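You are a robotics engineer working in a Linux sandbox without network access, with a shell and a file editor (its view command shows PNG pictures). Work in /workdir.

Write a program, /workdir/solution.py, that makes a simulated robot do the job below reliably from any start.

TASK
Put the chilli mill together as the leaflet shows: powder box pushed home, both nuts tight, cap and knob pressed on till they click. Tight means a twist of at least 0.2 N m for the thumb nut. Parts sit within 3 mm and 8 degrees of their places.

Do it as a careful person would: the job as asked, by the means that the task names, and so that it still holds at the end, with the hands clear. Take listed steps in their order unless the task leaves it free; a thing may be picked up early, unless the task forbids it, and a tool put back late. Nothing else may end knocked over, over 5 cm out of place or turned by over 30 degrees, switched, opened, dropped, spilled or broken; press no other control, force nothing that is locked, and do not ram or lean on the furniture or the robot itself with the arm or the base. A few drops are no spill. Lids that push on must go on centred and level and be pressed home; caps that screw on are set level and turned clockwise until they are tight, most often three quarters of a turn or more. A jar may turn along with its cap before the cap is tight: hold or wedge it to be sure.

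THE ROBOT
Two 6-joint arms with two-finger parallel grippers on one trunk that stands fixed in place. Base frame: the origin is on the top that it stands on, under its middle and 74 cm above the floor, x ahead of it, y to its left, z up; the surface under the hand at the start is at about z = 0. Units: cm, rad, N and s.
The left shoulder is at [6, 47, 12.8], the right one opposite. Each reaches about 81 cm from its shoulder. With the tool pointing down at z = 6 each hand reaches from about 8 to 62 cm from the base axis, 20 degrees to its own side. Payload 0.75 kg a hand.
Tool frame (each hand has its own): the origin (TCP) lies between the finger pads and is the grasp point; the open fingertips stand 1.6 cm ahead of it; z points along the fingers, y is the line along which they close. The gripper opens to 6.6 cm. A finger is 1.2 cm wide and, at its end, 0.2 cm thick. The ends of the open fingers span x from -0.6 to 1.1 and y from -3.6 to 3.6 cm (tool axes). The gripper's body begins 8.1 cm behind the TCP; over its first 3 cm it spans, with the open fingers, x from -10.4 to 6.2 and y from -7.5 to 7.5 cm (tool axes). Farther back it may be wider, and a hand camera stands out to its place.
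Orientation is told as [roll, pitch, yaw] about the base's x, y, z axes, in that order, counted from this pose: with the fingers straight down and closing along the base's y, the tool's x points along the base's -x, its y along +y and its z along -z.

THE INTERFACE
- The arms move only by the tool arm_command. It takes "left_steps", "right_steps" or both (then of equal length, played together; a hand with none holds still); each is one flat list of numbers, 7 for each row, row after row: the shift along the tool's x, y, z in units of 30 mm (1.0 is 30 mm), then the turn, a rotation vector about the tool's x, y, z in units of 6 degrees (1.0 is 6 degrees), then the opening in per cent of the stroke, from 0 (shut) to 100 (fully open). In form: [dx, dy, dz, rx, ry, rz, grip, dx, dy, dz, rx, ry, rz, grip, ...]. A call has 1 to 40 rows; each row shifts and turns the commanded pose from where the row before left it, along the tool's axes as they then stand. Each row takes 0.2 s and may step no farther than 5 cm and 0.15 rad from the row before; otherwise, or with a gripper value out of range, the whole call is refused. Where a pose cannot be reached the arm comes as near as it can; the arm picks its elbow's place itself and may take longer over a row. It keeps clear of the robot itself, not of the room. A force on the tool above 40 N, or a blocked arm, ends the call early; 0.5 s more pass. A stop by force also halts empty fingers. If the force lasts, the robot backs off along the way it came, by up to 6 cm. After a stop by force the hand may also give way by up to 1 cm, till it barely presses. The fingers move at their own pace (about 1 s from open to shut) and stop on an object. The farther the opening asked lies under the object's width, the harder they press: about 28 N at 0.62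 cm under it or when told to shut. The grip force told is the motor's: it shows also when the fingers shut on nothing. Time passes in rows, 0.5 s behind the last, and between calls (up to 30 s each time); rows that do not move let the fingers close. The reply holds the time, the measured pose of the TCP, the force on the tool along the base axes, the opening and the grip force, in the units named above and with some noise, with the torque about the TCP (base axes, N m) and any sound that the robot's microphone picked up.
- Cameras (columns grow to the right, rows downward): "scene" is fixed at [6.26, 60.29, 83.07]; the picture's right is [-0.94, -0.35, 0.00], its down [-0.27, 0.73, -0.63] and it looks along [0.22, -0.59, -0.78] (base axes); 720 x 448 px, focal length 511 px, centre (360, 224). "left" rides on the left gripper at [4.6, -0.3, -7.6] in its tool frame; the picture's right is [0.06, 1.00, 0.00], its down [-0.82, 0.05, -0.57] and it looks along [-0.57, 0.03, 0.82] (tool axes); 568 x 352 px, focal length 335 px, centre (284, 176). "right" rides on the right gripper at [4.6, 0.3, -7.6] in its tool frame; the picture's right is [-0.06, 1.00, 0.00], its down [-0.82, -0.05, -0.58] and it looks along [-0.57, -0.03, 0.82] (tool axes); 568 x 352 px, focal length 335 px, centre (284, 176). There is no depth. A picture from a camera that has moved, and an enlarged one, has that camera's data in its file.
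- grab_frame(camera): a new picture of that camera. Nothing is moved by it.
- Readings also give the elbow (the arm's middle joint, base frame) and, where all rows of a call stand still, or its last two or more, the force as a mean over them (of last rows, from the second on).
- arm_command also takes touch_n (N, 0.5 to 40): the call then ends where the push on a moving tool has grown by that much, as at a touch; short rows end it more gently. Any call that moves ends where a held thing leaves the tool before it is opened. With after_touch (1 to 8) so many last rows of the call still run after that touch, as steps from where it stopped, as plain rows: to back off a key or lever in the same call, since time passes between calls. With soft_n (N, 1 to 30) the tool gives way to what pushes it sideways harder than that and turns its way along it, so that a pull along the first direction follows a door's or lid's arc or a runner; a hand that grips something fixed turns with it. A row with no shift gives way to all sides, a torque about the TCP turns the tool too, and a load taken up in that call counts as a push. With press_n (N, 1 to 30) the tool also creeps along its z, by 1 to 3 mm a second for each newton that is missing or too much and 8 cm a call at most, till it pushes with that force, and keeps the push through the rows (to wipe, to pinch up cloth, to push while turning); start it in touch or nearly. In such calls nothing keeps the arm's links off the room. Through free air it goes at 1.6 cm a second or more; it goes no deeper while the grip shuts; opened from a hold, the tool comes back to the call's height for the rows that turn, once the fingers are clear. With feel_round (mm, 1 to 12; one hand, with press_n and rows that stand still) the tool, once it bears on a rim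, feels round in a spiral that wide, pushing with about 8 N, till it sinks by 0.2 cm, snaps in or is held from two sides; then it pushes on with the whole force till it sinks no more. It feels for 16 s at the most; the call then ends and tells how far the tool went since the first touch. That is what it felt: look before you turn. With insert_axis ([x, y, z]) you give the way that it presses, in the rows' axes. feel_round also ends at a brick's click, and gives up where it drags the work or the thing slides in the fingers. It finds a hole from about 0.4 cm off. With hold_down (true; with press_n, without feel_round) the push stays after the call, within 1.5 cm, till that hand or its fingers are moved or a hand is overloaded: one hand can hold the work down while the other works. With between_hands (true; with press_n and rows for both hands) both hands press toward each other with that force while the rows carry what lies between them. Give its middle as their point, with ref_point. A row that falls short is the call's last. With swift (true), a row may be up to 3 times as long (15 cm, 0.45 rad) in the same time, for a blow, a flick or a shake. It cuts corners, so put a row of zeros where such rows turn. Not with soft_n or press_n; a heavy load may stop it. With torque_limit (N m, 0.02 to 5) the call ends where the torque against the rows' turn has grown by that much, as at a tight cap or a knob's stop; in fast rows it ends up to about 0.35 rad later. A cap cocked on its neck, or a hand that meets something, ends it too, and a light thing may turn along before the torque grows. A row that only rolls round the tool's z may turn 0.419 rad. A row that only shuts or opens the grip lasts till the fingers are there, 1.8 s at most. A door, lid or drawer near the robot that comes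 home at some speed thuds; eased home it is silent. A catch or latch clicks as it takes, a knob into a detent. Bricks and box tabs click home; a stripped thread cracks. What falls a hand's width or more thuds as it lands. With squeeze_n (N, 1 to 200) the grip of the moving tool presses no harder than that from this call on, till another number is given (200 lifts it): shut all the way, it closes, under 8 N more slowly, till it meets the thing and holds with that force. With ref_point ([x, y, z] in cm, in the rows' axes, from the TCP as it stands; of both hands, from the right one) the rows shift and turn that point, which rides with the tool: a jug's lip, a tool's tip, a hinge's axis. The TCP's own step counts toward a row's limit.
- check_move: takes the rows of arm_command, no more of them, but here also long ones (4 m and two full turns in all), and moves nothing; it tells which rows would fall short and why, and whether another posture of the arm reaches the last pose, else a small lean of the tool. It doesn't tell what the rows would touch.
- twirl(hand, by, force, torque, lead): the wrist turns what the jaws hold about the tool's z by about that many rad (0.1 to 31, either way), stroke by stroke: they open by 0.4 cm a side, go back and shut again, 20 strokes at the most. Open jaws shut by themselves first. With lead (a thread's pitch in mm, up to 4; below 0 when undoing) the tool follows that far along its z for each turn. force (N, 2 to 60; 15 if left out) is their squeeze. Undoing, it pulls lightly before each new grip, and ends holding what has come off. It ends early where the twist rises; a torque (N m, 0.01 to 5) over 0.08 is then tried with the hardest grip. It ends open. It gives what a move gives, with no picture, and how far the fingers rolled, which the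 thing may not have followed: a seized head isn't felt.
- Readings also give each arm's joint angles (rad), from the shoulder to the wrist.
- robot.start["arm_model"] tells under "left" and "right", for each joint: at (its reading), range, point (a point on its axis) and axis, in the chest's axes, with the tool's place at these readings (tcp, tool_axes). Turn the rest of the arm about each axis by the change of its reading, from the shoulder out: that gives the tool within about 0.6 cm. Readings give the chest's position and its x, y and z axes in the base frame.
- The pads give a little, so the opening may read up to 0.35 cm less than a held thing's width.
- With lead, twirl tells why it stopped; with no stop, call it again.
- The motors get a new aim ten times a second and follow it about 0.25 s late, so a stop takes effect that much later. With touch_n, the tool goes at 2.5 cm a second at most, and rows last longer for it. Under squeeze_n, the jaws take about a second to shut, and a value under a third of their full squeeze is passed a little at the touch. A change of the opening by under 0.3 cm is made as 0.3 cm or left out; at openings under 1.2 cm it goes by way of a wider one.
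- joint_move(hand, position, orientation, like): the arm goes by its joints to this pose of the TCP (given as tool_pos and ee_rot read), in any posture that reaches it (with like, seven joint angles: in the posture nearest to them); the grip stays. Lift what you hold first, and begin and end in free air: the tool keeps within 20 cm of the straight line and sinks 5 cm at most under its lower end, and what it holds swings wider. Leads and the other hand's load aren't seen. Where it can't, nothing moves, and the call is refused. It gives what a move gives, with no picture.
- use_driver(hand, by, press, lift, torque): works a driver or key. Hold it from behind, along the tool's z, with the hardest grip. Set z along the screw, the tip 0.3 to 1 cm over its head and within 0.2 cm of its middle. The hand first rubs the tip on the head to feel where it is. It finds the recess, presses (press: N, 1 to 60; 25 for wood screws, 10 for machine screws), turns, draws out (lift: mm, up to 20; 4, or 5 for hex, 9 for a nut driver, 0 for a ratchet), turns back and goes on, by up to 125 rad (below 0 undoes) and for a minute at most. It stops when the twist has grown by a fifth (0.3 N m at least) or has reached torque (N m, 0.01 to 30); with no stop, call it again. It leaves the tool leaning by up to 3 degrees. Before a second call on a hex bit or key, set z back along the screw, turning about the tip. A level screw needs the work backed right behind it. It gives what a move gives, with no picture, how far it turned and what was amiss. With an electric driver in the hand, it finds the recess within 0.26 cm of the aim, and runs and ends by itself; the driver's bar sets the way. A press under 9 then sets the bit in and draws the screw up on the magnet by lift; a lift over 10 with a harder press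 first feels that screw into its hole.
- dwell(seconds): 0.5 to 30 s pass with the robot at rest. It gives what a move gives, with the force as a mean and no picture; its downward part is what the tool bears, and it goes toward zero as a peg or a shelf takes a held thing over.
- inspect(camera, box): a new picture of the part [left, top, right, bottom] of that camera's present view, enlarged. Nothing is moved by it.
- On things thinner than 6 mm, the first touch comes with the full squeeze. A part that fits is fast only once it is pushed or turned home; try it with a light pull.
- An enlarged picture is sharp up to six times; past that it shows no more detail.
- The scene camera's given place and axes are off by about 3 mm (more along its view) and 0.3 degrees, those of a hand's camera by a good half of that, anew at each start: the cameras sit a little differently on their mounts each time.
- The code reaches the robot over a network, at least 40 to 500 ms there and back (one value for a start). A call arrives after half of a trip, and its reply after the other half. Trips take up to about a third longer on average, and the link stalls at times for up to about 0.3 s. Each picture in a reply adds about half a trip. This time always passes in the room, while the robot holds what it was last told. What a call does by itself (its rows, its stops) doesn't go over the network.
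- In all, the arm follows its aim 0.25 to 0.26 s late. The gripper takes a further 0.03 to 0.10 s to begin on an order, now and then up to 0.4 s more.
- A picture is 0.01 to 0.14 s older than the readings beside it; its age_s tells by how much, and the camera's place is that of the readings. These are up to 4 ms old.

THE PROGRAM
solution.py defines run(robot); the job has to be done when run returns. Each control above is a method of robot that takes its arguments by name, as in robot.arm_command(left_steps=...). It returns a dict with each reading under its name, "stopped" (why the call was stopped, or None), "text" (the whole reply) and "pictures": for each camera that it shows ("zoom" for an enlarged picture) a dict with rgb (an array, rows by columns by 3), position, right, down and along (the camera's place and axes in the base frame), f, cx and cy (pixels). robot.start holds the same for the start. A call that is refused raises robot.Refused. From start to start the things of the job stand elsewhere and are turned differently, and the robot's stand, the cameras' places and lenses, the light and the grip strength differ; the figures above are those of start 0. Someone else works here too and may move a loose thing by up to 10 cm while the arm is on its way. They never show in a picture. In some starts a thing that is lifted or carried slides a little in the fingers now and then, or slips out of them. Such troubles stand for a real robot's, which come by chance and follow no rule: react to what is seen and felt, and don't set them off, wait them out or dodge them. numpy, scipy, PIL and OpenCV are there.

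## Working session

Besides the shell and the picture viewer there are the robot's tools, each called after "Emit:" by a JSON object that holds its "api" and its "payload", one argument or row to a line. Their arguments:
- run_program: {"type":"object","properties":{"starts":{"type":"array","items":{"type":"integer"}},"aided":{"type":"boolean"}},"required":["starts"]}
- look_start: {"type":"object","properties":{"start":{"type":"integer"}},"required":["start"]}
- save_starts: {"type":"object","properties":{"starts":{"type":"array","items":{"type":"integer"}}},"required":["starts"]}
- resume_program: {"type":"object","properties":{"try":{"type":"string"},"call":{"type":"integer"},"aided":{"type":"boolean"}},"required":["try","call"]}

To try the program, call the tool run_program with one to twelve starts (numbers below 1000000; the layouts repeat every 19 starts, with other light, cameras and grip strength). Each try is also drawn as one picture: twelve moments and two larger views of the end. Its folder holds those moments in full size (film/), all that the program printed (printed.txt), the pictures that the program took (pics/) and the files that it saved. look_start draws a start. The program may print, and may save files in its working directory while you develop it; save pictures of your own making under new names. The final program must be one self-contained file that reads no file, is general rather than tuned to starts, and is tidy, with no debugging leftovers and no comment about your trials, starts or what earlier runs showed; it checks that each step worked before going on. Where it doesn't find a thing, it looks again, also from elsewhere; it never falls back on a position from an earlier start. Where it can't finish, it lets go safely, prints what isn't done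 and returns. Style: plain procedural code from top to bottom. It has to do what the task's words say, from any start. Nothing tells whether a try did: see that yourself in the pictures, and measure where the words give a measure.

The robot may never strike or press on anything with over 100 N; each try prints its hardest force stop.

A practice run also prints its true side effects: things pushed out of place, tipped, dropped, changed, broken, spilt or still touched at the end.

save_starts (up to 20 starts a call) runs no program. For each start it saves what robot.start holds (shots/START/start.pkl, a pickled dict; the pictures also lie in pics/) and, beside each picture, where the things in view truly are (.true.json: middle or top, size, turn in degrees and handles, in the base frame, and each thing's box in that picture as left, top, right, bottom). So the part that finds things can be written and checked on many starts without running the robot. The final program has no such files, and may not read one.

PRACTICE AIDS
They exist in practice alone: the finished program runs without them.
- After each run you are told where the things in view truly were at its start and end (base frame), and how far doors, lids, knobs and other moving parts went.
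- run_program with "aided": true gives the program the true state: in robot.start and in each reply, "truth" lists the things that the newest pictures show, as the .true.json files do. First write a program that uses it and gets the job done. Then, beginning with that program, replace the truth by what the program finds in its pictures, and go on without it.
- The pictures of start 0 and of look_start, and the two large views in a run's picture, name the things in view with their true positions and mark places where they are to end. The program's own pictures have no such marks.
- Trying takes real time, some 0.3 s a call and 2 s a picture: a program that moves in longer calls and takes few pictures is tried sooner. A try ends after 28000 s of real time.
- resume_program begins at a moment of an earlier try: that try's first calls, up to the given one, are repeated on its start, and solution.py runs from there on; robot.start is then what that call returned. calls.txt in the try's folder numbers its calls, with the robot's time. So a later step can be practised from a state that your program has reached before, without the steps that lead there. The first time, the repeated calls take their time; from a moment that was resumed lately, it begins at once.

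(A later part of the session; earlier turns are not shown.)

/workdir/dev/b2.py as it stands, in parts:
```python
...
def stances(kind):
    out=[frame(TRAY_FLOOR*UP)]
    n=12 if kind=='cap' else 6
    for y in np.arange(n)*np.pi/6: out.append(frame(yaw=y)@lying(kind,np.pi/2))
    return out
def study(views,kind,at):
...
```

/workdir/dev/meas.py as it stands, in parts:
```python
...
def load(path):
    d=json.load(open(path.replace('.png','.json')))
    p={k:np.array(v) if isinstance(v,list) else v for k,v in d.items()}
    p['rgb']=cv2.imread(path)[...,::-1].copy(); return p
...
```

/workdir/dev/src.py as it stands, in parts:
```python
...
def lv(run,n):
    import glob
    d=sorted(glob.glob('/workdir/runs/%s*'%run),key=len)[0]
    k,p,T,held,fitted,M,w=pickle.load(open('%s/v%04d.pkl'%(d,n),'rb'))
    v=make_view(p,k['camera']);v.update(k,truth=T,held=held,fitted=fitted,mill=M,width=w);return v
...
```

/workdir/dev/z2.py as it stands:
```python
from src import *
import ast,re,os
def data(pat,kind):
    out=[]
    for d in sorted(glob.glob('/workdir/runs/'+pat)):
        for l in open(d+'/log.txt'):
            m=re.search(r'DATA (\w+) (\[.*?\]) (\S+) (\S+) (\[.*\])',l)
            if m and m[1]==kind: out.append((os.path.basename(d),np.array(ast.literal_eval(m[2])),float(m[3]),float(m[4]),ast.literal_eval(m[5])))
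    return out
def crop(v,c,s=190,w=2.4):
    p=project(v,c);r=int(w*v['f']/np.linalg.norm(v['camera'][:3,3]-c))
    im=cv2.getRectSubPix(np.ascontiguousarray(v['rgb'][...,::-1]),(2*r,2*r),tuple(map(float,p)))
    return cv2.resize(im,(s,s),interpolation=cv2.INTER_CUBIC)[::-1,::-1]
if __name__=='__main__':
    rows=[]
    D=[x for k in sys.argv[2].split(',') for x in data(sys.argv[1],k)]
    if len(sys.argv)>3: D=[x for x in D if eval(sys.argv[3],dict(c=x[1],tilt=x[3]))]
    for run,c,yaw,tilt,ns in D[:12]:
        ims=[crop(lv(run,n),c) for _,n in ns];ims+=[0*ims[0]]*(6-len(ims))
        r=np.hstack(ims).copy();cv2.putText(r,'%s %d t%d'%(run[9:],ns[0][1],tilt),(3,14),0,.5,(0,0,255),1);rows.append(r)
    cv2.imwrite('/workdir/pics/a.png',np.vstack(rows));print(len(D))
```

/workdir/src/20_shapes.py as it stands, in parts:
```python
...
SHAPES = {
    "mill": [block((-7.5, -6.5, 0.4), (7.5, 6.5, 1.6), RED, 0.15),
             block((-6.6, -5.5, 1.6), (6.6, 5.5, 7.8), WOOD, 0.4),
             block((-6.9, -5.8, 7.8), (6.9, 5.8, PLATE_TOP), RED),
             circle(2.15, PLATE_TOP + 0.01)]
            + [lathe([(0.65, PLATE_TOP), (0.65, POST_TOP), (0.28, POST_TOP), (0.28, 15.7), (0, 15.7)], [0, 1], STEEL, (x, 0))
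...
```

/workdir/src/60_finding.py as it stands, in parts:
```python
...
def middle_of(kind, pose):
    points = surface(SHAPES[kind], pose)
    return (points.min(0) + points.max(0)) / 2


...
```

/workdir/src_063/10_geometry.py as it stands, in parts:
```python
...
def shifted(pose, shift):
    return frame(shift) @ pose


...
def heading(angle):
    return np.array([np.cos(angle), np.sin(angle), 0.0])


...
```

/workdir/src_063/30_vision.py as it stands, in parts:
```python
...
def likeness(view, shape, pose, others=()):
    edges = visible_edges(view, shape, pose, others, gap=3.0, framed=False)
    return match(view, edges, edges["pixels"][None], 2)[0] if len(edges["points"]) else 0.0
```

```bash
cd /workdir && cat src/90_run.py dev/hooks.py dev/d1.py dev/d2.py dev/src.py dev/sum.sh && sed -n 1,104p src/50_calib.py
```

```text
# ---------------------------------------------------------------- the whole job

# The parts in the leaflet's order, each with its step and the point of the mill that the other hand watches meanwhile.
STEPS = [
    ("box", fit_box, (0, -6, 6)),
    ("spindle", fit_loose, (0, 0, 11)),
    ("ring", fit_loose, (0, 0, 11)),
    ("hopper", fit_loose, (0, 0, 11)),
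    ("bar", fit_loose, (0, 0, 15)),
    ("first nut", fit_nut, (0, 0, 15)),
    ("second nut", fit_nut, (0, 0, 15)),
    ("spacer", fit_loose, (0, 0, 15)),
    ("crank", fit_crank, (0, 0, 17)),
    ("cap", fit_cap, (0, 0, 17)),
    ("knob", fit_knob, (0, 0, 17)),
]


def put_back(hand):
    """Lay what the hand holds back where it was taken from."""
    held = state["arms"][hand]["held"]
    if held and holds(hand, held["width"]):
        if np.linalg.norm(held_pose(hand)[:2, 3] - mill_place()[:2, 3]) < 9:
            lift_off(hand, SEATS[held["name"]][2, 3] + PARTS[kind_of(held["name"])].get("over", 0) + SAG)
        travel(hand, tool_for(hand, shifted(held["from"], 2.5 * UP)), max(tool(hand)[2, 3], 10), step=2.5)
        creep(hand, tool_for(hand, held["from"]), foot(hand), gaps=(1.8, 1.0, 0.4, 0.0))
    if held:
        leave(hand, held["name"])


def do_step(name, step, point):
    hand = PARTS[kind_of(name)]["hand"]
    for tries_left in (3, 2, 1, 0):
        try:
            if "spindle" not in state["fitted"]:
                place_mill()
            if state["watcher"] != (other(hand), point):
                watch_mill(other(hand), point)
            return step(hand, name)
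        except Trouble:
            state["upset"].add(kind_of(name))
            put_back(hand)
            if not tries_left or name in state["fitted"]:
                raise


def run(robot):
    set_up(robot)
    to_do = list(STEPS)
    try:
        survey()
        while to_do:
            do_step(*to_do[0])
            to_do.pop(0)
        print("The mill is put together.")
    except (Trouble, robot.Refused) as trouble:
        print("Stopped: %s. Not done: %s." % (trouble, ", ".join(step[0] for step in to_do)))
    for hand in HANDS:
        try:
            put_back(hand)
            make_room(hand)
        except (Trouble, robot.Refused) as trouble:
            print("The %s hand is not clear: %s." % (hand, trouble))

# ================= development hooks =================
import pickle, time, traceback, os
np.set_printoptions(precision=2,suppress=True,linewidth=200)
LOG=open('log.txt','a'); _t0=time.time(); _n=[0]
def note(*a):
    print('%4d %5.0f'%(_n[0],state['reading']['clock'] if state else 0),*a,file=LOG,flush=True)
def show(T):
    if T is None: return 'None'
    if T[2,2]<0: return '<%.2f %.2f %.2f y%.1f t%.1f>'%(*T[:3,3],np.degrees(np.arctan2(-T[0,1],T[1,1])),np.degrees(tilt_of(T)))
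    return '(%.2f %.2f %.2f y%.1f t%.1f)'%(*T[:3,3],np.degrees(yaw_of(T)),np.degrees(tilt_of(T)))
def overlay(view,items,gap=4):
    im=np.ascontiguousarray(view['rgb'][...,::-1]).copy()
    cs,_=cv2.findContours(view['covered'],cv2.RETR_LIST,cv2.CHAIN_APPROX_SIMPLE);cv2.drawContours(im,cs,-1,(255,100,0),1)
    for i,(sh,T,oth) in enumerate(items):
        e=visible_edges(view,sh,T,oth,gap=gap)
        for a in e['pixels']: im[int(a[1]),int(a[0])]=[(0,255,0),(255,255,0),(255,0,255),(0,255,255)][i%4]
    return im
TRUTH={};NUTS=[]
NAMES={'mill':'chilli mill','box':'powder box','spindle':'burr spindle','ring':'ring burr','hopper':'brass hopper','bar':'red bridge bar','nut':'thumb nut','spacer':'white spacer','crank':'black crank','cap':'domed cap','knob':'wooden crank knob','stand':'burr spindle'}
class Spy:
    def __init__(s,r): s.r=r; s.start=r.start; s.Refused=r.Refused; s.keep(r.start)
    def keep(s,o):
        n=[t for t in o.get('truth',[]) if t['name']=='thumb nut']
        if n: NUTS[:]=n
        for t in o.get('truth',[]): TRUTH[t['name']]=dict(t,n=_n[0])
    def __getattr__(s,k):
        def f(**a):
            _n[0]+=1
            o=getattr(s.r,k)(**a); s.keep(o)
            ex=[l[:400].replace('the commanded pose','cp').replace('the force on the tool','force') for l in o['text'].split('\n') if l and not l.startswith(('clock','left_','right_','chest','taken','left joints','right joints','stops so far')) and 'times; it has' not in l]
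            if (o['stopped'] or ex) and 'torque grew' not in str(ex): note('   !',k,{x:(np.round(y,2).tolist() if not isinstance(y,str) else y) for x,y in a.items() if 'steps' not in x},[e[:110] for e in ex],repr(o['stopped'])[:60])
            return o
        return f
def truth(n):
    n=kind_of(n);t=TRUTH.get(NAMES.get(n,n))
    if n=='nut': return [(t['centre'],t['yaw'],t['tilt']) for t in NUTS]
    return t and (t['centre'],t['yaw'],t['tilt'],t['foot_top_z'],'@%d'%t['n'])
def rel(n):
    m=TRUTH.get('chilli mill');n=kind_of(n)
    ts=NUTS if n=='nut' else [TRUTH.get(NAMES[n])]
    if not m or not ts or not ts[0]: return ''
    M=inverse(frame(m['centre'][:2]+[0],yaw=np.radians(m['yaw'])))
    return 'REL '+' '.join('%s y%d t%d z%s'%(carry(M,t['centre'])[:2],wrap(t['yaw']-m['yaw'],360),t['tilt'],t['foot_top_z']) for t in ts)
_fit=fit;_hv=hand_view;LAST=[]
def flush(keep=0):
    while len(LAST)>keep:
        v=LAST.pop(0);cv2.imwrite('o%04d.jpg'%v['n'],overlay(dict(v,camera=np.eye(4)),v['items'][-4:]),[1,92])
def hand_view(h,p):
    flush(2);v=_hv(h,p);v['n']=_n[0];v['items']=[];LAST.append(v)
    pickle.dump(({k:v[k] for k in ('camera','tool','hand','white','covered')},{k:p[k] for k in ('rgb','f','cx','cy')},dict(TRUTH),state['arms'][h]['held'],dict(state['fitted']),mill_place(),state['arms'][h]['width']),open('v%04d.pkl'%_n[0],'wb'))
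    return v
def fit(views,shape,guess,doubt,others=lambda v:()):
    f=_fit(views,shape,guess,doubt,others);f['moved']=twist_between(guess,f['pose'])
    for v in views:
        C=inverse(v['camera']);v['last']=f
        v['items']=[i for i in v['items'] if i[0][0] is not shape[0]]+[(shape,C@f['pose'],[(s,C@T) for s,T in others(v)])]
    return f
_sm=sight_mill
def sight_mill(view,learning=True):
    p=_sm(view,learning);f=max(view['fits'],key=lambda f:f['share']);view['sur']=f['surprise']
    if len(view['fits'])>1: note('    fits',' '.join('%.2f/s%.1f'%(f['share'],f['surprise']) for f in view['fits']))
    if learning or view.get('sur',9)>2: note('  mill',view['hand'][0],'%.2f %d s%.1f'%(f['share'],f['count'],view.get('sur',0)),f['moved'][:3],show(p),TRUTH and truth('mill')[:2] if 'chilli mill' in TRUTH else '')
    return p
def save(tag):
    keep={k:v for k,v in state.items() if k not in('robot','reading')}
    pickle.dump((keep,_n[0],TRUTH),open('state_%s.pkl'%tag,'wb'));note('SAVED',tag)
def restore(robot,path):
    keep,n,T=pickle.load(open(path,'rb'));state.clear();state.update(keep,robot=robot);state.setdefault('clicks',0);state.setdefault('pops',0);state.setdefault('watcher',None);state.setdefault('touches',{});state.setdefault('upset',set());_n[0]=n;TRUTH.update(T);take_reading(robot.start)

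def inm(T): return show(inverse(mill_place())@T) if T is not None else None
_an=anchor
def anchor(view):
    c=view['camera'].copy();r=_an(view);f=view['last'];view['an']='%.2f/%d'%(f['share'],f['count']);return r
_me=measure;MEAS=[]
def measure(views,name,guess,doubt):
    f=_me(views,name,guess,doubt);MEAS.append('%.2f/%d %s'%(f['share'],f['count'],inm(f['pose'])));MEAS[:]=MEAS[-2:];f['views']=views;VIEWS[:]=views
    if not GAUGING[0]: note('  meas',name,inm(guess),'->',MEAS[-1],rel(name),' '.join(v['hand'][0]+v.get('an','') for v in views))
    return f
_ga=gauge;GAUGING=[0];VIEWS=[]
def gauge(h):
    b=inm(held_pose(h));n=state['arms'][h]['held']['name'];GAUGING[0]=1
    r=_ga(h);GAUGING[0]=0;note('  gauge',n,b,'->',*MEAS,rel(n),' '.join(v['hand'][0]+v.get('an','') for v in VIEWS));return r
def st(tag,h):
    note(tag,inm(held_pose(h)) if state['arms'][h]['held'] else inm(tool(h)),state['reading'].get(h+'_mean force',state['reading'][h+'_force']),state['arms'][h]['width'])
_fm=fit_mill
def fit_mill(view,guess,slack=0.):
    f=_fm(view,guess,slack);view.setdefault("fits",[]).append(f);view['sur']=f['surprise'];return f
_pl=play;TRACE=[0]
def play(h,path,*a,**k):
    q0=state['arms'][h]['joints'];r=_pl(h,path,*a,**k)
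    if TRACE[0] and len(path):
        A=state['arms'][h];M=mill_place()[:3,:3];t=twist_between(forward(h,path[-1]+joint_offsets(h))[0],tool(h))
        note('      .',inm(held_pose(h) if A['held'] else tool(h)),'e',t[:3]@M,'A' if np.all(k.get('allow',1)==1) else 'f','dq',((path[-1]-q0)*1000).round().astype(int)[1:5],'miss',((A['joints']-path[-1])*1000).round().astype(int)[1:5],'lag',(A['lag']*1000).round().astype(int)[1:3],r[h+'_force'][2])
    return r
_bg=best_grip
def best_grip(h,name,P,pts,failed):
    g,s,c=_bg(h,name,P,pts,failed)
    if failed!=(): note('  grip',name,show(P),truth(name),show(P@g),'cost %.1f crowd %.1f'%(c,crowding(P@g,PARTS[kind_of(name)]['width']+1.6,pts)))
    return g,s,c
_sa=seen_at
def seen_at(v,k,g,a,b,tilt=None):
    P=_sa(v,k,g,a,b,tilt);note('    seen',k,show(v['last']['pose']),'%.2f'%rating(v,k,v['last']),'' if P is not None else 'NOT THERE');return P
_gr=grasp
SHUT=[0,0]
def grasp(h,name,P,g,w):
    SHUT[:]=0,0;r=_gr(h,name,P,g,w);note('  grasp',name,w,r,'shut %.2f short %.2f'%tuple(SHUT));return r
_cr=creep
def creep(*a,**k):
    SHUT[1]=_cr(*a,**k);return SHUT[1]
_en=enter
def enter(h,seat,mouth,*a,**k):
    n=_n[0];r=_en(h,seat,mouth,*a,**k);st('  enter %.2f %s in %d calls'%(mouth,r,_n[0]-n),h)
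    if not r:
        look(other(h),held_pose(h)[:3,3],4.0);note('   STUCK',rel(state['arms'][h]['held']['name']),rel('spindle'))
    return r
_lo=lower
def lower(h,*a):
    _lo(h,*a);st('  lowered',h)
_ro=roll
def roll(h,a,o,**k):
    r=_ro(h,a,o,**k)
    if o==0: ROLLS.append('%.2f:%.2f%s'%(a,r[h+'_moment'][2],'S' if r['stopped'] else '')+('/%d'%r[h+'_finger_force'] if ROLLS and ROLLS[-1][:4]!='0.04' else '')+(' z%.1f'%tool(h)[2,3] if a>.1 else ''))
    return r
ROLLS=[];_sd=screw_down
def screw_down(h,name,seat):
    ROLLS.clear();r=_sd(h,name,seat);note('  screw','%.2f'%r,' '.join(ROLLS));return r
_os=onto_studs
def onto_studs(h,seat):
    r=_os(h,seat);st('  studs %s'%r,h);return r
_sq=squeeze_knob
def squeeze_knob(h,seat):
    TRACE[0]=1;r=_sq(h,seat);TRACE[0]=0;note('  squeeze',r,rel('cap'),rel('knob'));return r
_sf=set_fingers
def set_fingers(h,o,**k):
    if TRACE[0]: note('    fingers',state['arms'][h]['width'],state['reading'][h+'_finger_force'],state['reading'][h+'_force'])
    w=_sf(h,o,**k)
    if o==0: SHUT[0]=w
    return w
_ta=take_again
def take_again(*a):
    note('  AGAIN');return _ta(*a)
_lf=lift_off
def lift_off(*a):
    note('  LIFTOFF');return _lf(*a)
_sb=start_box
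def start_box(h):
    r=_sb(h);note('  start_box',r);return r
_ds=do_step
def do_step(name,*a):
    try: _ds(name,*a)
    finally: note('==',name,rel(name)[:60] if 'nut' not in name else rel(name))
    save(name.replace(' ','_'))
_pb=put_back
def put_back(h):
    if 'Trouble' in traceback.format_exc(): note('TROUBLE',traceback.format_exc().strip().split('\n')[-1])
    _pb(h)
def pose_txt(P): return 'None' if P is None else '(%.1f %.1f %.1f roll %.2f pitch %.2f xyaw %.0f)'%(*P[:3,3],np.arctan2(P[2,1],P[2,2]),np.arcsin(P[2,0]),np.degrees(np.arctan2(P[1,0],P[0,0])))
_ft=fit_thing;CAND=[]
def fit_thing(v,k,g,*a):
    f=_ft(v,k,g,*a);CAND.append((v,k,g,f));del CAND[:-20];return f
_sp=spot
def spot(v,k,*a,**kw):
    CAND.clear();P=_sp(v,k,*a,**kw)
    if kw.get('fallen'):
        b={}
        for _,_,g,f in CAND: r='%.1f'%np.arctan2(g[2,1],g[2,2]);b[r]=max(b.get(r,0),rating(v,k,f))
        note('  spot',k,pose_txt(P),' '.join('%s:%.2f'%x for x in b.items()),truth(k))
    return P
_lb=lay_better
def lay_better(h,name,view,P,pts,failed):
    note('  LAY',name,pose_txt(P),' '.join('%.1f'%(awkwardness(h,P@m[0],m[1],pts,failed)+m[3]) for m in moves_for(kind_of(name),P)))
    return _lb(h,name,view,P,pts,failed)
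_run=run
def run(robot):
    try: _run(Spy(robot))
    except Exception: note(traceback.format_exc());print('CRASH')
    flush()
PLAN={(33.5,11.62):[('first nut',1,1.3,1),('spacer',1,1.1,0)],
      (34.55,7.73):[('cap',1,1.2,0),('spacer',0,1.0,0),('bar',0,.4,0),('knob',1,1.0,0)],
      (35.14,5.17):[('crank',0,1.1,1),('bar',1,.3,0)],
      (33.98,10.17):[('crank',0,1.6,0),('cap',0,1.1,0),('crank',1,.7,0)],
      (34.82,6.77):[('ring',0,1.3,0),('spindle',0,.3,0)],
      (33.26,12.3):[('spindle',1,.5,0)]}
def drop(h,axis,angle,z):
    """tilt the hand about its x (0) or y (1) and open it"""
    now=tool(h);tray=state['things'][h+' tray'][:3,3]
    at=now[:3,3]+.3*(tray-now[:3,3]);up=frame((*at[:2],z+5),now[:3,:3])
    slide(h,shifted(now,(z+5-now[2,3])*UP));slide(h,up)
    ways=[up@frame(axes=turn(s*angle*np.eye(3)[axis])) for s in (1,-1)]
    def bad(P):
        q=state['arms'][h]['joints']
        for X in line(up,P): q=solve(h,X,q)
        R=state['arms'][h]['range'];return np.maximum(R[:,0]+.1-q,q-R[:,1]+.1).clip(0).sum()*10+max(0,.3-q[4])+max(0,stretch(h,P)-57)+max(0,25-stretch(h,P))+max(0,-P[2,2]*0+P[2,2]*.1)+(np.linalg.norm(carry(P,(0,0,-12))[:2]-mill_place()[:2,3])<20)*3
    P=min(ways,key=bad);slide(h,P,1.8);slide(h,shifted(P,-5*UP));set_fingers(h,STROKE);state['arms'][h]['held']=None
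    slide(h,P);slide(h,up)
EXCL=[];_sp2=spot
def spot(v,k,allowed=open_ground,*a,**kw):
    if kw.get('fallen') and k=='nut': return _sp2(v,k,lambda s:allowed(s)&(np.linalg.norm(s[:,:2]-EXCL[0],axis=1)>2.5),*a,**kw)
    return _sp2(v,k,allowed,*a,**kw)
def flip(h,name):
    global moves_for
    kind=kind_of(name);view,P=search_for(h,kind);pts=neighbours(h,name,view,P)
    r=roll_of(kind,P)
    if abs(abs(r)-np.pi/2)>.1: return note('NO FLIP',r)
    keep=moves_for;pin,w,_=TUMBLES[kind][r];side=np.sign(r)
    def rev(k,pose):
        if abs(abs(roll_of(k,pose))-np.pi/2)>.1: return keep(k,pose)
        return [(pin[0]@frame(axes=turn([-r,0,0]))@hand_pose((0,0,0),-np.pi/2*(side if l>0 else -side),l)@PAD@frame((0,0,-1.)),w,r+side*1.42,0) for l in(.8,-.58)]
    moves_for=rev
    try: note('FLIPPED',lay_better(h,name,view,P,pts,[]))
    finally: moves_for=keep
def run(robot):
    robot=Spy(robot);set_up(robot)
    plan=PLAN[min(PLAN,key=lambda k:np.hypot(*(np.array(k)-robot.start['left_tool_pos'][:2])))]
    survey();place_mill()
    for name,axis,angle,over in plan:
        h=PARTS[kind_of(name)]['hand']
        try:
            if name=='spindle': watch_mill('right',(0,0,11))
            else: make_room(other(h))
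            take(h,name)
            if 'nut' in name: look(h);EXCL[:]=[min(NUTS,key=lambda t:t['centre'][2])['centre'][:2]]
            drop(h,axis,angle,12 if name=='spindle' else 11 if angle>1.4 or name=='hopper' else 9)
            state['upset'].add(kind_of(name));save('dropped_'+kind_of(name))
            if over: flip(h,name)
            if name=='spindle':
                fit_loose(h,name);note('== FITTED',rel(name));save('spindle')
                if len(plan)==1:
                    for st_ in STEPS:
                        if st_[0] in('bar','spacer','crank'): do_step(*st_)
            else: take(h,name);look(h);note('== TAKEN',name,truth(name));put_back(h)
        except Exception: note(traceback.format_exc())
    flush()
def drop(h,axis,angle,z,at):
    now=tool(h);up=frame((*at,z+5),now[:3,:3])
    slide(h,shifted(now,(z+5-now[2,3])*UP));travel(h,hand_pose((*at,z+5),bearing_from(h,at)),z+5);up=tool(h)
    ways=[up@frame(axes=turn(s*angle*np.eye(3)[axis])) for s in (1,-1)]
    def bad(P):
        q=state['arms'][h]['joints']
        for X in line(up,P): q=solve(h,X,q)
        R=state['arms'][h]['range'];return np.maximum(R[:,0]+.1-q,q-R[:,1]+.1).clip(0).sum()*10+max(0,.3-q[4])+max(0,stretch(h,P)-57)+max(0,25-stretch(h,P))+max(0,P[2,2]*.1)+(np.linalg.norm(carry(P,(0,0,-12))[:2]-mill_place()[:2,3])<20)*3
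    P=min(ways,key=bad);slide(h,P,1.8);slide(h,shifted(P,-5*UP));set_fingers(h,STROKE);state['arms'][h]['held']=None
    slide(h,P);slide(h,up)
def where(h,name,at):
    for d in ((0,0),(0,10),(0,-10),(-10,0)):
        lookout(h,at[0]+d[0],at[1]+d[1]);t=TRUTH[NAMES[name]]
        if t['n']==_n[0]: return t
def gather(h,name,t,rng):
    c=np.array(t['centre']);ns=[]
    lookout(h,*(c[:2]+rng.uniform(-7,7,2)));ns.append(('far',_n[0]))
    lookout(h,*c[:2]);look(h,c,2.5);ns.append(('zoom',_n[0]))
    b=bearing_from(h,c)
    for dy,leans in ((0,(-.5,-.4)),(-1.7,(.3,.2,.1)),(0,(.3,.2,.1)),(1.7,(.3,.2,.1))):
        if watch(h,c,b+dy,22,leans): look(h,c,3.0);ns.append(('top' if leans[0]<0 else 'side',_n[0]))
    note('DATA',name,t['centre'],t['yaw'],t['tilt'],ns)
def run(robot):
    robot=Spy(robot);set_up(robot);h='right'
    rng=np.random.default_rng(int(abs(robot.start['left_tool_pos'][1])*100))
    survey();place_mill();park('left');tray=state['things']['right tray'][:2,3]
    def spot_at(mat):
        for _ in range(999):
            p=tray+(rng.uniform((-22,-27),(10,22)) if mat else rng.uniform((-6,-4),(6,11)))
            inside=np.all(np.abs(p-tray)<(19,20.5))
            if (not mat or not inside) and open_ground(np.r_[p,0][None])[0] and np.linalg.norm(p-mill_place()[:2,3])>20 and 22<np.linalg.norm(p-(6,-47))<45 and p[1]>-57: return p
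        return tray
    for name in ('cap','spacer'):
        try:
            t=where(h,name,tray);gather(h,name,t,rng)
            take(h,name);at=spot_at(1)
            goal=hand_pose((*at,2.05 if name=='cap' else 1.9),bearing_from(h,at))
            travel(h,shifted(goal,2*UP),10);creep(h,goal,gaps=(1,.4,0));let_go(h,3.6,5*UP)
            for k in range(5):
                t=where(h,name,at)
                if t is None: break
                gather(h,name,t,rng)
                if k==4: break
                c=np.array(t['centre']);yaw=np.radians(t['yaw'])+np.pi/2;b=bearing_from(h,c);yaw=b+wrap(yaw-b,np.pi)
                g=hand_pose(c+(1.05 if t['tilt']<30 else .9)*UP,yaw)@PAD
                travel(h,shifted(g,5*UP),15,opening=4.5);creep(h,g,gaps=(2.5,1,.4,0));w=set_fingers(h,0,squeeze_n=200);note('  regrasp',w)
                slide(h,shifted(tool(h),4*UP),1.0)
                at=spot_at(k in(1,3))
                if t['tilt']<30: drop(h,k%2,1.15,9,at)
                else:
                    g=hand_pose((*at,3.5),bearing_from(h,at)+rng.uniform(-1.5,1.5));travel(h,g,10);set_fingers(h,4.5);slide(h,shifted(g,5*UP))
        except Exception: note(traceback.format_exc())
    flush()
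import glob,pickle,sys
for _f in sorted(glob.glob('/workdir/src/*.py')): exec(compile(open(_f).read(),_f,'exec'))
np.set_printoptions(precision=2,suppress=True,linewidth=200)
np.seterr(all='ignore')
from mont import mont
def campose(p): return frame(p['position'],square_up(np.stack([p['right'],p['down'],p['along']],1)))
def overlay(view,items,k=1,gap=3):
    im=cv2.resize(np.ascontiguousarray(view['rgb'][...,::-1]),None,fx=k,fy=k,interpolation=cv2.INTER_CUBIC)
    cs,_=cv2.findContours(view['covered'],cv2.RETR_LIST,cv2.CHAIN_APPROX_SIMPLE);cv2.drawContours(im,[c*k for c in cs],-1,(255,100,0),1)
    for i,(sh,T) in enumerate(items):
        e=visible_edges(view,sh,T,[it for j,it in enumerate(items) if j!=i],gap=gap)
        for a in e['pixels']: im[int(a[1]*k),int(a[0]*k)]=[(0,255,0),(255,255,0),(255,0,255),(0,255,255)][i%4]
    return im
def lv(run,n):
    import glob
    d=sorted(glob.glob('/workdir/runs/%s*'%run),key=len)[0]
    k,p,T,held,fitted,M,w=pickle.load(open('%s/v%04d.pkl'%(d,n),'rb'))
    v=make_view(p,k['camera']);v.update(k,truth=T,held=held,fitted=fitted,mill=M,width=w);return v
def show(T):
    return '(%.2f %.2f %.2f y%.1f t%.1f)'%(*T[:3,3],np.degrees(yaw_of(T)),np.degrees(tilt_of(T)))
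def refine(make,p0,vp,doubt,rounds=4,prior=.15):
    """fit shape parameters p (dict) over views [(view,pose,others)]"""
    p=dict(p0);keys=list(p);vp=[list(x) for x in vp]
    for r in range(rounds):
        N=np.eye(len(keys))/prior**2;b=-N@np.array([p[k]-p0[k] for k in keys]);sh=make(p);shares=[]
        for x in vp:
            v,P=x[0],x[1];oth=x[2] if len(x)>2 else ()
            f=fit([v],sh,P,doubt,lambda v:oth);P=x[1]=f['pose'];shares.append(f['share'])
            e=visible_edges(v,sh,P,oth,gap=3);miss,cl=snap(v,e,5 if r<2 else 3)
            A=np.einsum('ni,nij->nj',e['normals'],pixel_motion(v,e['points'],P[:3,3]));B=[]
            near=carry(inverse(P),v['camera'][:3,3]);loc=carry(inverse(P),e['points'])
            from scipy.spatial import cKDTree
            def cloud(s): 
                q=[edges_of(so,near,.01) for so in s if so['weight']>0];return np.vstack([a for a,_ in q]),np.vstack([a for _,a in q])
            for k in keys:
                c,t=cloud(make({**p,k:p[k]+.02}));i=cKDTree(c).query(loc)[1];d=c[i]-loc;d-=t[i]*(d*t[i]).sum(1)[:,None]
                B.append(((project(v,carry(P,loc+d))-e['pixels'])*e['normals']).sum(1)/.02)
            B=np.array(B).T;w=e['weights']*cl/(1+(miss/(2.5 if r<2 else 1))**2)**2
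            H=np.linalg.inv(A.T@(w[:,None]*A)+np.linalg.inv(doubt));AB=A.T@(w[:,None]*B)
            N+=B.T@(w[:,None]*B)-AB.T@H@AB;b+=B.T@(w*miss)-AB.T@H@(A.T@(w*miss))
        d=np.linalg.solve(N,b)
        for k,x in zip(keys,d): p[k]+=x
    sd=np.sqrt(np.diag(np.linalg.inv(N)))
    print(' '.join('%s=%.3f(%.3f)'%(k,p[k],s) for k,s in zip(keys,sd)),np.array(shares))
    return p,vp
#!/bin/bash
# sum.sh RUN : troubles of each try
cd /workdir; for d in $(ls -dv runs/$1_*); do echo "$d $(tail -1 $d/printed.txt | cut -c1-120) [$(tail -1 $d/log.txt | cut -c1-10)]"; grep -E "TROUBLE|Traceback|Error|AGAIN|LIFTOFF|start_box False|grasp .* (False|None)|  ! |squeeze" $d/log.txt | grep -v -E "force changed by as much|'heard: snap'\]" | sed 's/arm_command //; s/; cp is now.*//' | cut -c1-${2:-130} | head -${3:-14}; done
# ---------------------------------------------------------------- calibration

# The readings are off by an offset in each joint and in each hand camera's mount. A Kalman filter learns these,
# together with the mill's place (x, y, yaw), from every picture in which the mill is fitted.
SLOTS = {"left": 0, "right": 12, "mill": 24}


def start_calibration():
    arm = [0.02, 0.015, 0.015, 0.035, 0.035, 0.055] + [0.18] * 3 + [0.004] * 3
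    state["mean"] = np.zeros(27)
    state["doubt"] = np.diag(np.array(arm * 2 + [10.0, 10.0, 1.0]) ** 2)


def joint_offsets(hand):
    return state["mean"][SLOTS[hand]:][:6]


def mill_place():
    x, y, yaw = state["mean"][SLOTS["mill"]:]
    return frame((x, y, 0), yaw=yaw)


def set_mill_place(pose, shift, angle):
    span = slice(SLOTS["mill"], None)
    state["mean"][span] = pose[0, 3], pose[1, 3], yaw_of(pose)
    state["doubt"][span, :] = state["doubt"][:, span] = 0
    state["doubt"][span, span] = np.diag([shift, shift, angle]) ** 2


def camera_in_tool(view):
    return twisted(view["mount"], state["mean"][SLOTS[view["hand"]] + 6:][:6])


def aim_view(view):
    """Set the view's camera by the present calibration; tells how it moves with the calibration's numbers."""
    hand = view["hand"]
    pose, motion = forward(hand, view["joints"] + joint_offsets(hand))
    view.update(tool=pose, camera=pose @ camera_in_tool(view))
    rows = np.zeros((6, len(state["mean"])))
    rows[:, SLOTS[hand]:][:, :6] = lever(view["camera"][:3, 3] - pose[:3, 3]) @ motion
    rows[:, SLOTS[hand] + 6:][:, :6] = np.kron(np.eye(2), pose[:3, :3])
    return rows


def seeming_motion(view):
    """How the mill's seeming pose in the view depends on the calibration, and the doubt that is left beyond that."""
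    reach = lever(mill_place()[:3, 3] - view["camera"][:3, 3])
    rows = -reach @ aim_view(view)
    rows[:, SLOTS["mill"]:] = np.eye(6)[:, [0, 1, 5]]
    return rows, reach @ spread(0.08, 0.004) @ reach.T


def learn(view, found):
    """Fold one fitted pose of the mill into the calibration, and tell that pose anew."""
    in_camera = inverse(view["camera"]) @ found["pose"]
    before = state["mean"].copy()
    for _ in range(3):
        rows, noise = seeming_motion(view)
        miss = twist_between(mill_place(), view["camera"] @ in_camera) + rows @ (state["mean"] - before)
        gain = state["doubt"] @ rows.T @ np.linalg.inv(rows @ state["doubt"] @ rows.T + noise + 2 * found["doubt"])
        state["mean"] = before + gain @ miss
    state["doubt"] = state["doubt"] - gain @ rows @ state["doubt"]
    state["doubt"] = (state["doubt"] + state["doubt"].T) / 2
    aim_view(view)
    return view["camera"] @ in_camera


def look(hand, at=None, zoom=1.0):
    """A new view from a hand's camera, enlarged round the point `at` if asked."""
    if zoom > 1:
        whole = state["arms"][hand]["whole view"]
        whole["camera"] = tool(hand) @ camera_in_tool(whole)
        half = whole["centre"] / zoom
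        middle = np.clip(project(whole, at), half, 2 * whole["centre"] - half)
        box = [float(value) for value in np.r_[middle - half, middle + half]]
        return hand_view(hand, listen(state["robot"].inspect(camera=hand, box=box))["pictures"]["zoom"])
    return hand_view(hand, listen(state["robot"].grab_frame(camera=hand))["pictures"][hand])


def hand_view(hand, picture):
    """A hand camera's picture prepared for fitting, with the fingers blanked out."""
    arm = state["arms"][hand]
    told = frame(picture["position"], square_up(np.stack([picture[key] for key in ("right", "down", "along")], 1)))
    view = make_view(picture, told)
    read = forward(hand, arm["joints"])[0]
    arm.setdefault("whole view", {"hand": hand, "mount": inverse(read) @ told, "f": view["f"], "centre": view["centre"]})
    mount = arm["whole view"]["mount"]

    # The picture's place is newer than the last reading, but differs from it by a steady shift that is learned here.
    rows = np.hstack([read[:3, :3], np.eye(3)])
    arm["sums"] = arm.get("sums", 0) + rows.T @ np.c_[rows, told[:3, 3] - read[:3, 3]]
    place, shift = np.split(np.linalg.solve(arm["sums"][:, :6] + np.diag([0, 0, 0, 0.1, 0.1, 0.1]), arm["sums"][:, 6]), 2)
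    arm["joints"] = solve(hand, shifted(told, -shift) @ inverse(frame(place, mount[:3, :3])), arm["joints"])

    view.update(hand=hand, mount=mount, joints=arm["joints"], white=arm["white"])
    aim_view(view)
    for side in (-1, 1):
        edge = side * (arm["width"] / 2 - 0.15)
        outline = [(1.15, edge, 1.55), (-0.25, edge, 1.5), (-1.6, edge, -4.8), (-1.6, edge + 12 * side, -4.8),
                   (-0.5, edge + 12 * side, 0.4)]
        cv2.fillPoly(view["covered"], [project(view, carry(view["tool"], outline)).round().astype(np.int32)], 1)
    return view
```

```bash
cd /workdir/dev && cat > b3.py <<'EOF'
from b2 import *
rng=np.random.default_rng(0)
kind=sys.argv[1];oth='cap' if kind=='spacer' else 'spacer'
for run,c,yaw,tilt,ns in data('06[45]*',oth)[::2]:
    V=[lv(run,n) for t,n in ns if t=='side']
    res=study(V,kind,c+[.2,-.2,0]);s=np.array([r[0].sum(1).mean() for r in res]);b=s.argmax()
    print('as',kind,'is',oth,run[9:],ns[0][1],int(tilt),'tray' if c[2]>1.15 else 'mat ','best',b,'%.2f'%s[b],res[b][0].sum(1),flush=True)
EOF
(OMP_NUM_THREADS=1 python3 b3.py spacer > /tmp/b3s.txt 2>&1 &) ; OMP_NUM_THREADS=1 python3 b3.py cap > /tmp/b3c.txt 2>&1; sleep 5; cat /tmp/b3s.txt /tmp/b3c.txt; python3 - <<'EOF'
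import pickle,numpy as np,glob
for f in glob.glob('/tmp/b2_*.pkl'):
    for k in ('cap','spacer'):
        R=[x for x in pickle.load(open(f,'rb')) if x[0]==k]
        for up in (True,False):
            s=[max(r[0].sum(1).mean() for r in x[6]) for x in R if (x[5]<30)==up]
            if s: print(f,k,up,np.round(sorted(s),2))
EOF
```

```text
as spacer is cap 124 25 0 tray best 2 0.71 [0.72 0.76 0.64]
as spacer is cap 135 25 0 tray best 1 0.63 [0.68 0.64 0.57]
as spacer is cap 140 62 0 mat  best 6 0.70 [0.42 0.71 0.97]
as spacer is cap 140 124 0 mat  best 4 0.72 [0.58 0.89 0.68]
as spacer is cap 140 183 87 tray best 1 0.84 [1.12 0.78 0.63]
as spacer is cap 124 67 0 tray best 2 0.73 [0.73 0.74 0.72]
as spacer is cap 124 133 87 tray best 3 0.58 [0.89 0.41 0.43]
as spacer is cap 124 183 87 mat  best 3 1.01 [1.01 1.52 0.52]
as spacer is cap 128 67 0 tray best 2 0.74 [0.74 0.68 0.8 ]
as spacer is cap 128 130 90 tray best 4 0.90 [0.97 1.15 0.58]
as spacer is cap 128 186 87 tray best 4 0.92 [0.9  1.24 0.61]
as spacer is cap 135 56 0 tray best 1 0.57 [0.56 0.59 0.56]
as spacer is cap 135 130 87 tray best 4 0.78 [1.   0.83 0.51]
as spacer is cap 135 184 87 tray best 5 0.87 [0.98 0.71 0.91]
as spacer is cap 136 73 0 tray best 2 0.59 [0.62 0.59 0.56]
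as spacer is cap 136 146 89 tray best 1 0.78 [0.81 0.61 0.94]
as spacer is cap 136 196 87 tray best 3 0.84 [0.88 0.65 0.97]
as spacer is cap 152 56 0 tray best 5 0.52 [0.32 0.7  0.52]
as spacer is cap 152 128 87 tray best 6 0.67 [0.66 0.78 0.57]
as spacer is cap 152 187 87 tray best 2 0.86 [1.09 1.09 0.41]
as cap is spacer 124 42 0 tray best 0 0.68 [0.57 0.54 0.94]
as cap is spacer 135 42 0 tray best 0 0.63 [0.68 0.49 0.71]
as cap is spacer 140 243 0 mat  best 0 1.00 [1.15 1.   0.86]
as cap is spacer 152 42 0 tray best 0 0.72 [0.49 0.66 1.01]
as cap is spacer 124 259 0 mat  best 0 0.99 [0.79 0.87 1.31]
as cap is spacer 124 315 90 tray best 8 0.63 [0.44 0.45 0.99]
as cap is spacer 124 367 90 mat  best 10 1.09 [0.95 0.93 1.38]
as cap is spacer 128 271 0 mat  best 6 0.96 [1.01 1.08 0.8 ]
as cap is spacer 128 333 90 tray best 8 0.85 [0.87 0.98 0.7 ]
as cap is spacer 128 391 90 mat  best 6 0.98 [0.98 0.91 1.04]
as cap is spacer 135 269 0 mat  best 0 1.03 [1.01 1.22 0.88]
as cap is spacer 135 325 90 mat  best 7 1.35 [1.08 1.58 1.38]
as cap is spacer 135 380 90 mat  best 4 1.20 [1.17 1.08 1.35]
as cap is spacer 136 273 0 mat  best 0 0.92 [0.83 1.2  0.74]
as cap is spacer 136 327 90 mat  best 2 1.18 [1.01 0.93 1.58]
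as cap is spacer 136 378 90 mat  best 10 1.29 [1.5  1.41 0.97]
as cap is spacer 152 272 0 mat  best 10 0.92 [0.95 0.95 0.84]
as cap is spacer 152 328 90 mat  best 7 1.13 [0.89 1.41 1.08]
as cap is spacer 152 379 90 mat  best 2 1.07 [0.71 1.49 0.99]
/tmp/b2_cap.pkl cap True [0.95 1.09 1.09 1.14 1.24 1.26 1.28 1.28 1.29 1.29 1.3  1.3  1.4  1.42
 1.44 1.5  1.5 ]
/tmp/b2_cap.pkl cap False [1.26 1.3  1.3  1.33 1.36 1.37 1.39 1.39 1.44 1.45 1.48 1.49 1.49 1.49
 1.5  1.51 1.53 1.56 1.56 1.57 1.58 1.63 1.63]
/tmp/b2_spacer.pkl spacer True [1.13 1.16 1.2  1.2  1.23 1.24 1.26 1.27 1.33 1.42 1.89 1.96 1.98 1.99
 2.04 2.08]
/tmp/b2_spacer.pkl spacer False [0.95 0.96 1.12 1.15 1.15 1.17 1.2  1.2  1.25 1.27 1.33 1.33 1.69 1.7
 1.7  1.71 1.71 1.72 1.76 1.76 1.8 ]
```

```bash
cd /workdir/dev && cat > b4.py <<'EOF'
from b2 import *
rng=np.random.default_rng(0)
kind=sys.argv[1];out=[]
for run,c,yaw,tilt,ns in [x for k in ('cap','spacer') for x in data('06[45]*',k) if x[1][2]>1.15]:
    V=[lv(run,n) for t,n in ns if t=='side']
    # the direction with most edges
    best=None
    for a in np.arange(8)*np.pi/4:
        p=c+3*heading(a);e=sum(likeness(v,SHAPES[kind],shifted(st,np.r_[p[:2]-middle_of(kind,st)[:2],0])) for v in V for st in stances(kind)[::2])
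        if best is None or e>best[0]: best=e,p
    res=study(V,kind,best[1]);s=np.array([r[0].sum(1).mean() for r in res]);b=s.argmax()
    out.append(s[b])
    if s[b]>.7: print(kind,run[9:],ns[0][1],int(tilt),'best',b,'%.2f'%s[b],res[b][0].sum(1),(best[1]-c)[:2],flush=True)
print(kind,np.round(sorted(out),2))
EOF
(OMP_NUM_THREADS=1 python3 b4.py spacer > /tmp/b4s.txt 2>&1 &) ; OMP_NUM_THREADS=1 python3 b4.py cap > /tmp/b4c.txt 2>&1; sleep 5; cat /tmp/b4s.txt /tmp/b4c.txt
```

```text
spacer 140 154 87 best 4 0.75 [0.88 0.4  0.97] [ 0. -3.]
spacer 124 133 87 best 1 0.75 [0.62 0.78 0.85] [-2.12 -2.12]
spacer 152 128 87 best 4 0.70 [0.9  0.55 0.66] [-2.12  2.12]
spacer 128 333 90 best 2 0.77 [0.39 1.12 0.8 ] [-2.12 -2.12]
spacer [0.25 0.27 0.32 0.32 0.34 0.34 0.36 0.37 0.37 0.38 0.38 0.38 0.38 0.38 0.4  0.41 0.42 0.43 0.44 0.44 0.46 0.46 0.46 0.46 0.47 0.48 0.48 0.51 0.52 0.52 0.52 0.53 0.54 0.56 0.57 0.59 0.6  0.64 0.65
 0.69 0.69 0.69 0.7  0.75 0.75 0.77]
cap 140 154 87 best 0 0.92 [1.09 0.54 1.13] [-3.  0.]
cap 124 133 87 best 0 0.76 [0.7  0.84 0.73] [-2.12 -2.12]
cap 136 146 89 best 1 0.74 [0.62 0.96 0.62] [-2.12 -2.12]
cap 136 171 87 best 9 0.74 [0.88 0.56 0.77] [-2.12 -2.12]
cap 136 196 87 best 1 0.78 [0.77 0.92 0.65] [-2.12 -2.12]
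cap 136 221 87 best 2 0.71 [0.86 0.52 0.73] [-2.12 -2.12]
cap [0.13 0.13 0.23 0.3  0.32 0.35 0.35 0.37 0.38 0.38 0.38 0.39 0.4  0.42 0.43 0.43 0.43 0.45 0.48 0.48 0.49 0.5  0.52 0.54 0.54 0.55 0.56 0.56 0.57 0.61 0.61 0.63 0.65 0.65 0.65 0.66 0.66 0.68 0.68
 0.69 0.71 0.74 0.74 0.76 0.78 0.92]
```

```bash
cd /workdir/dev && cat > z4.py <<'EOF'
from z2 import *
D=[x for k in ('cap','spacer') for x in data('06[45]*',k) if x[1][2]>1.15 and x[3]>30]
ims=[]
for run,c,yaw,tilt,ns in D:
    a=crop(lv(run,ns[0][1]),c,150,3.0);b=crop(lv(run,ns[1][1]),c,150,3.0)
    r=np.hstack([a,b]).copy();cv2.putText(r,'%s %d'%(run[9:],ns[0][1]),(3,14),0,.5,(0,0,255),1);ims.append(r)
while len(ims)%4: ims.append(0*ims[0])
cv2.imwrite('/workdir/pics/a.png',np.vstack([np.hstack(ims[i:i+4]) for i in range(0,len(ims),4)]));print(len(D))
EOF
python3 z4.py
```

```text
26
```

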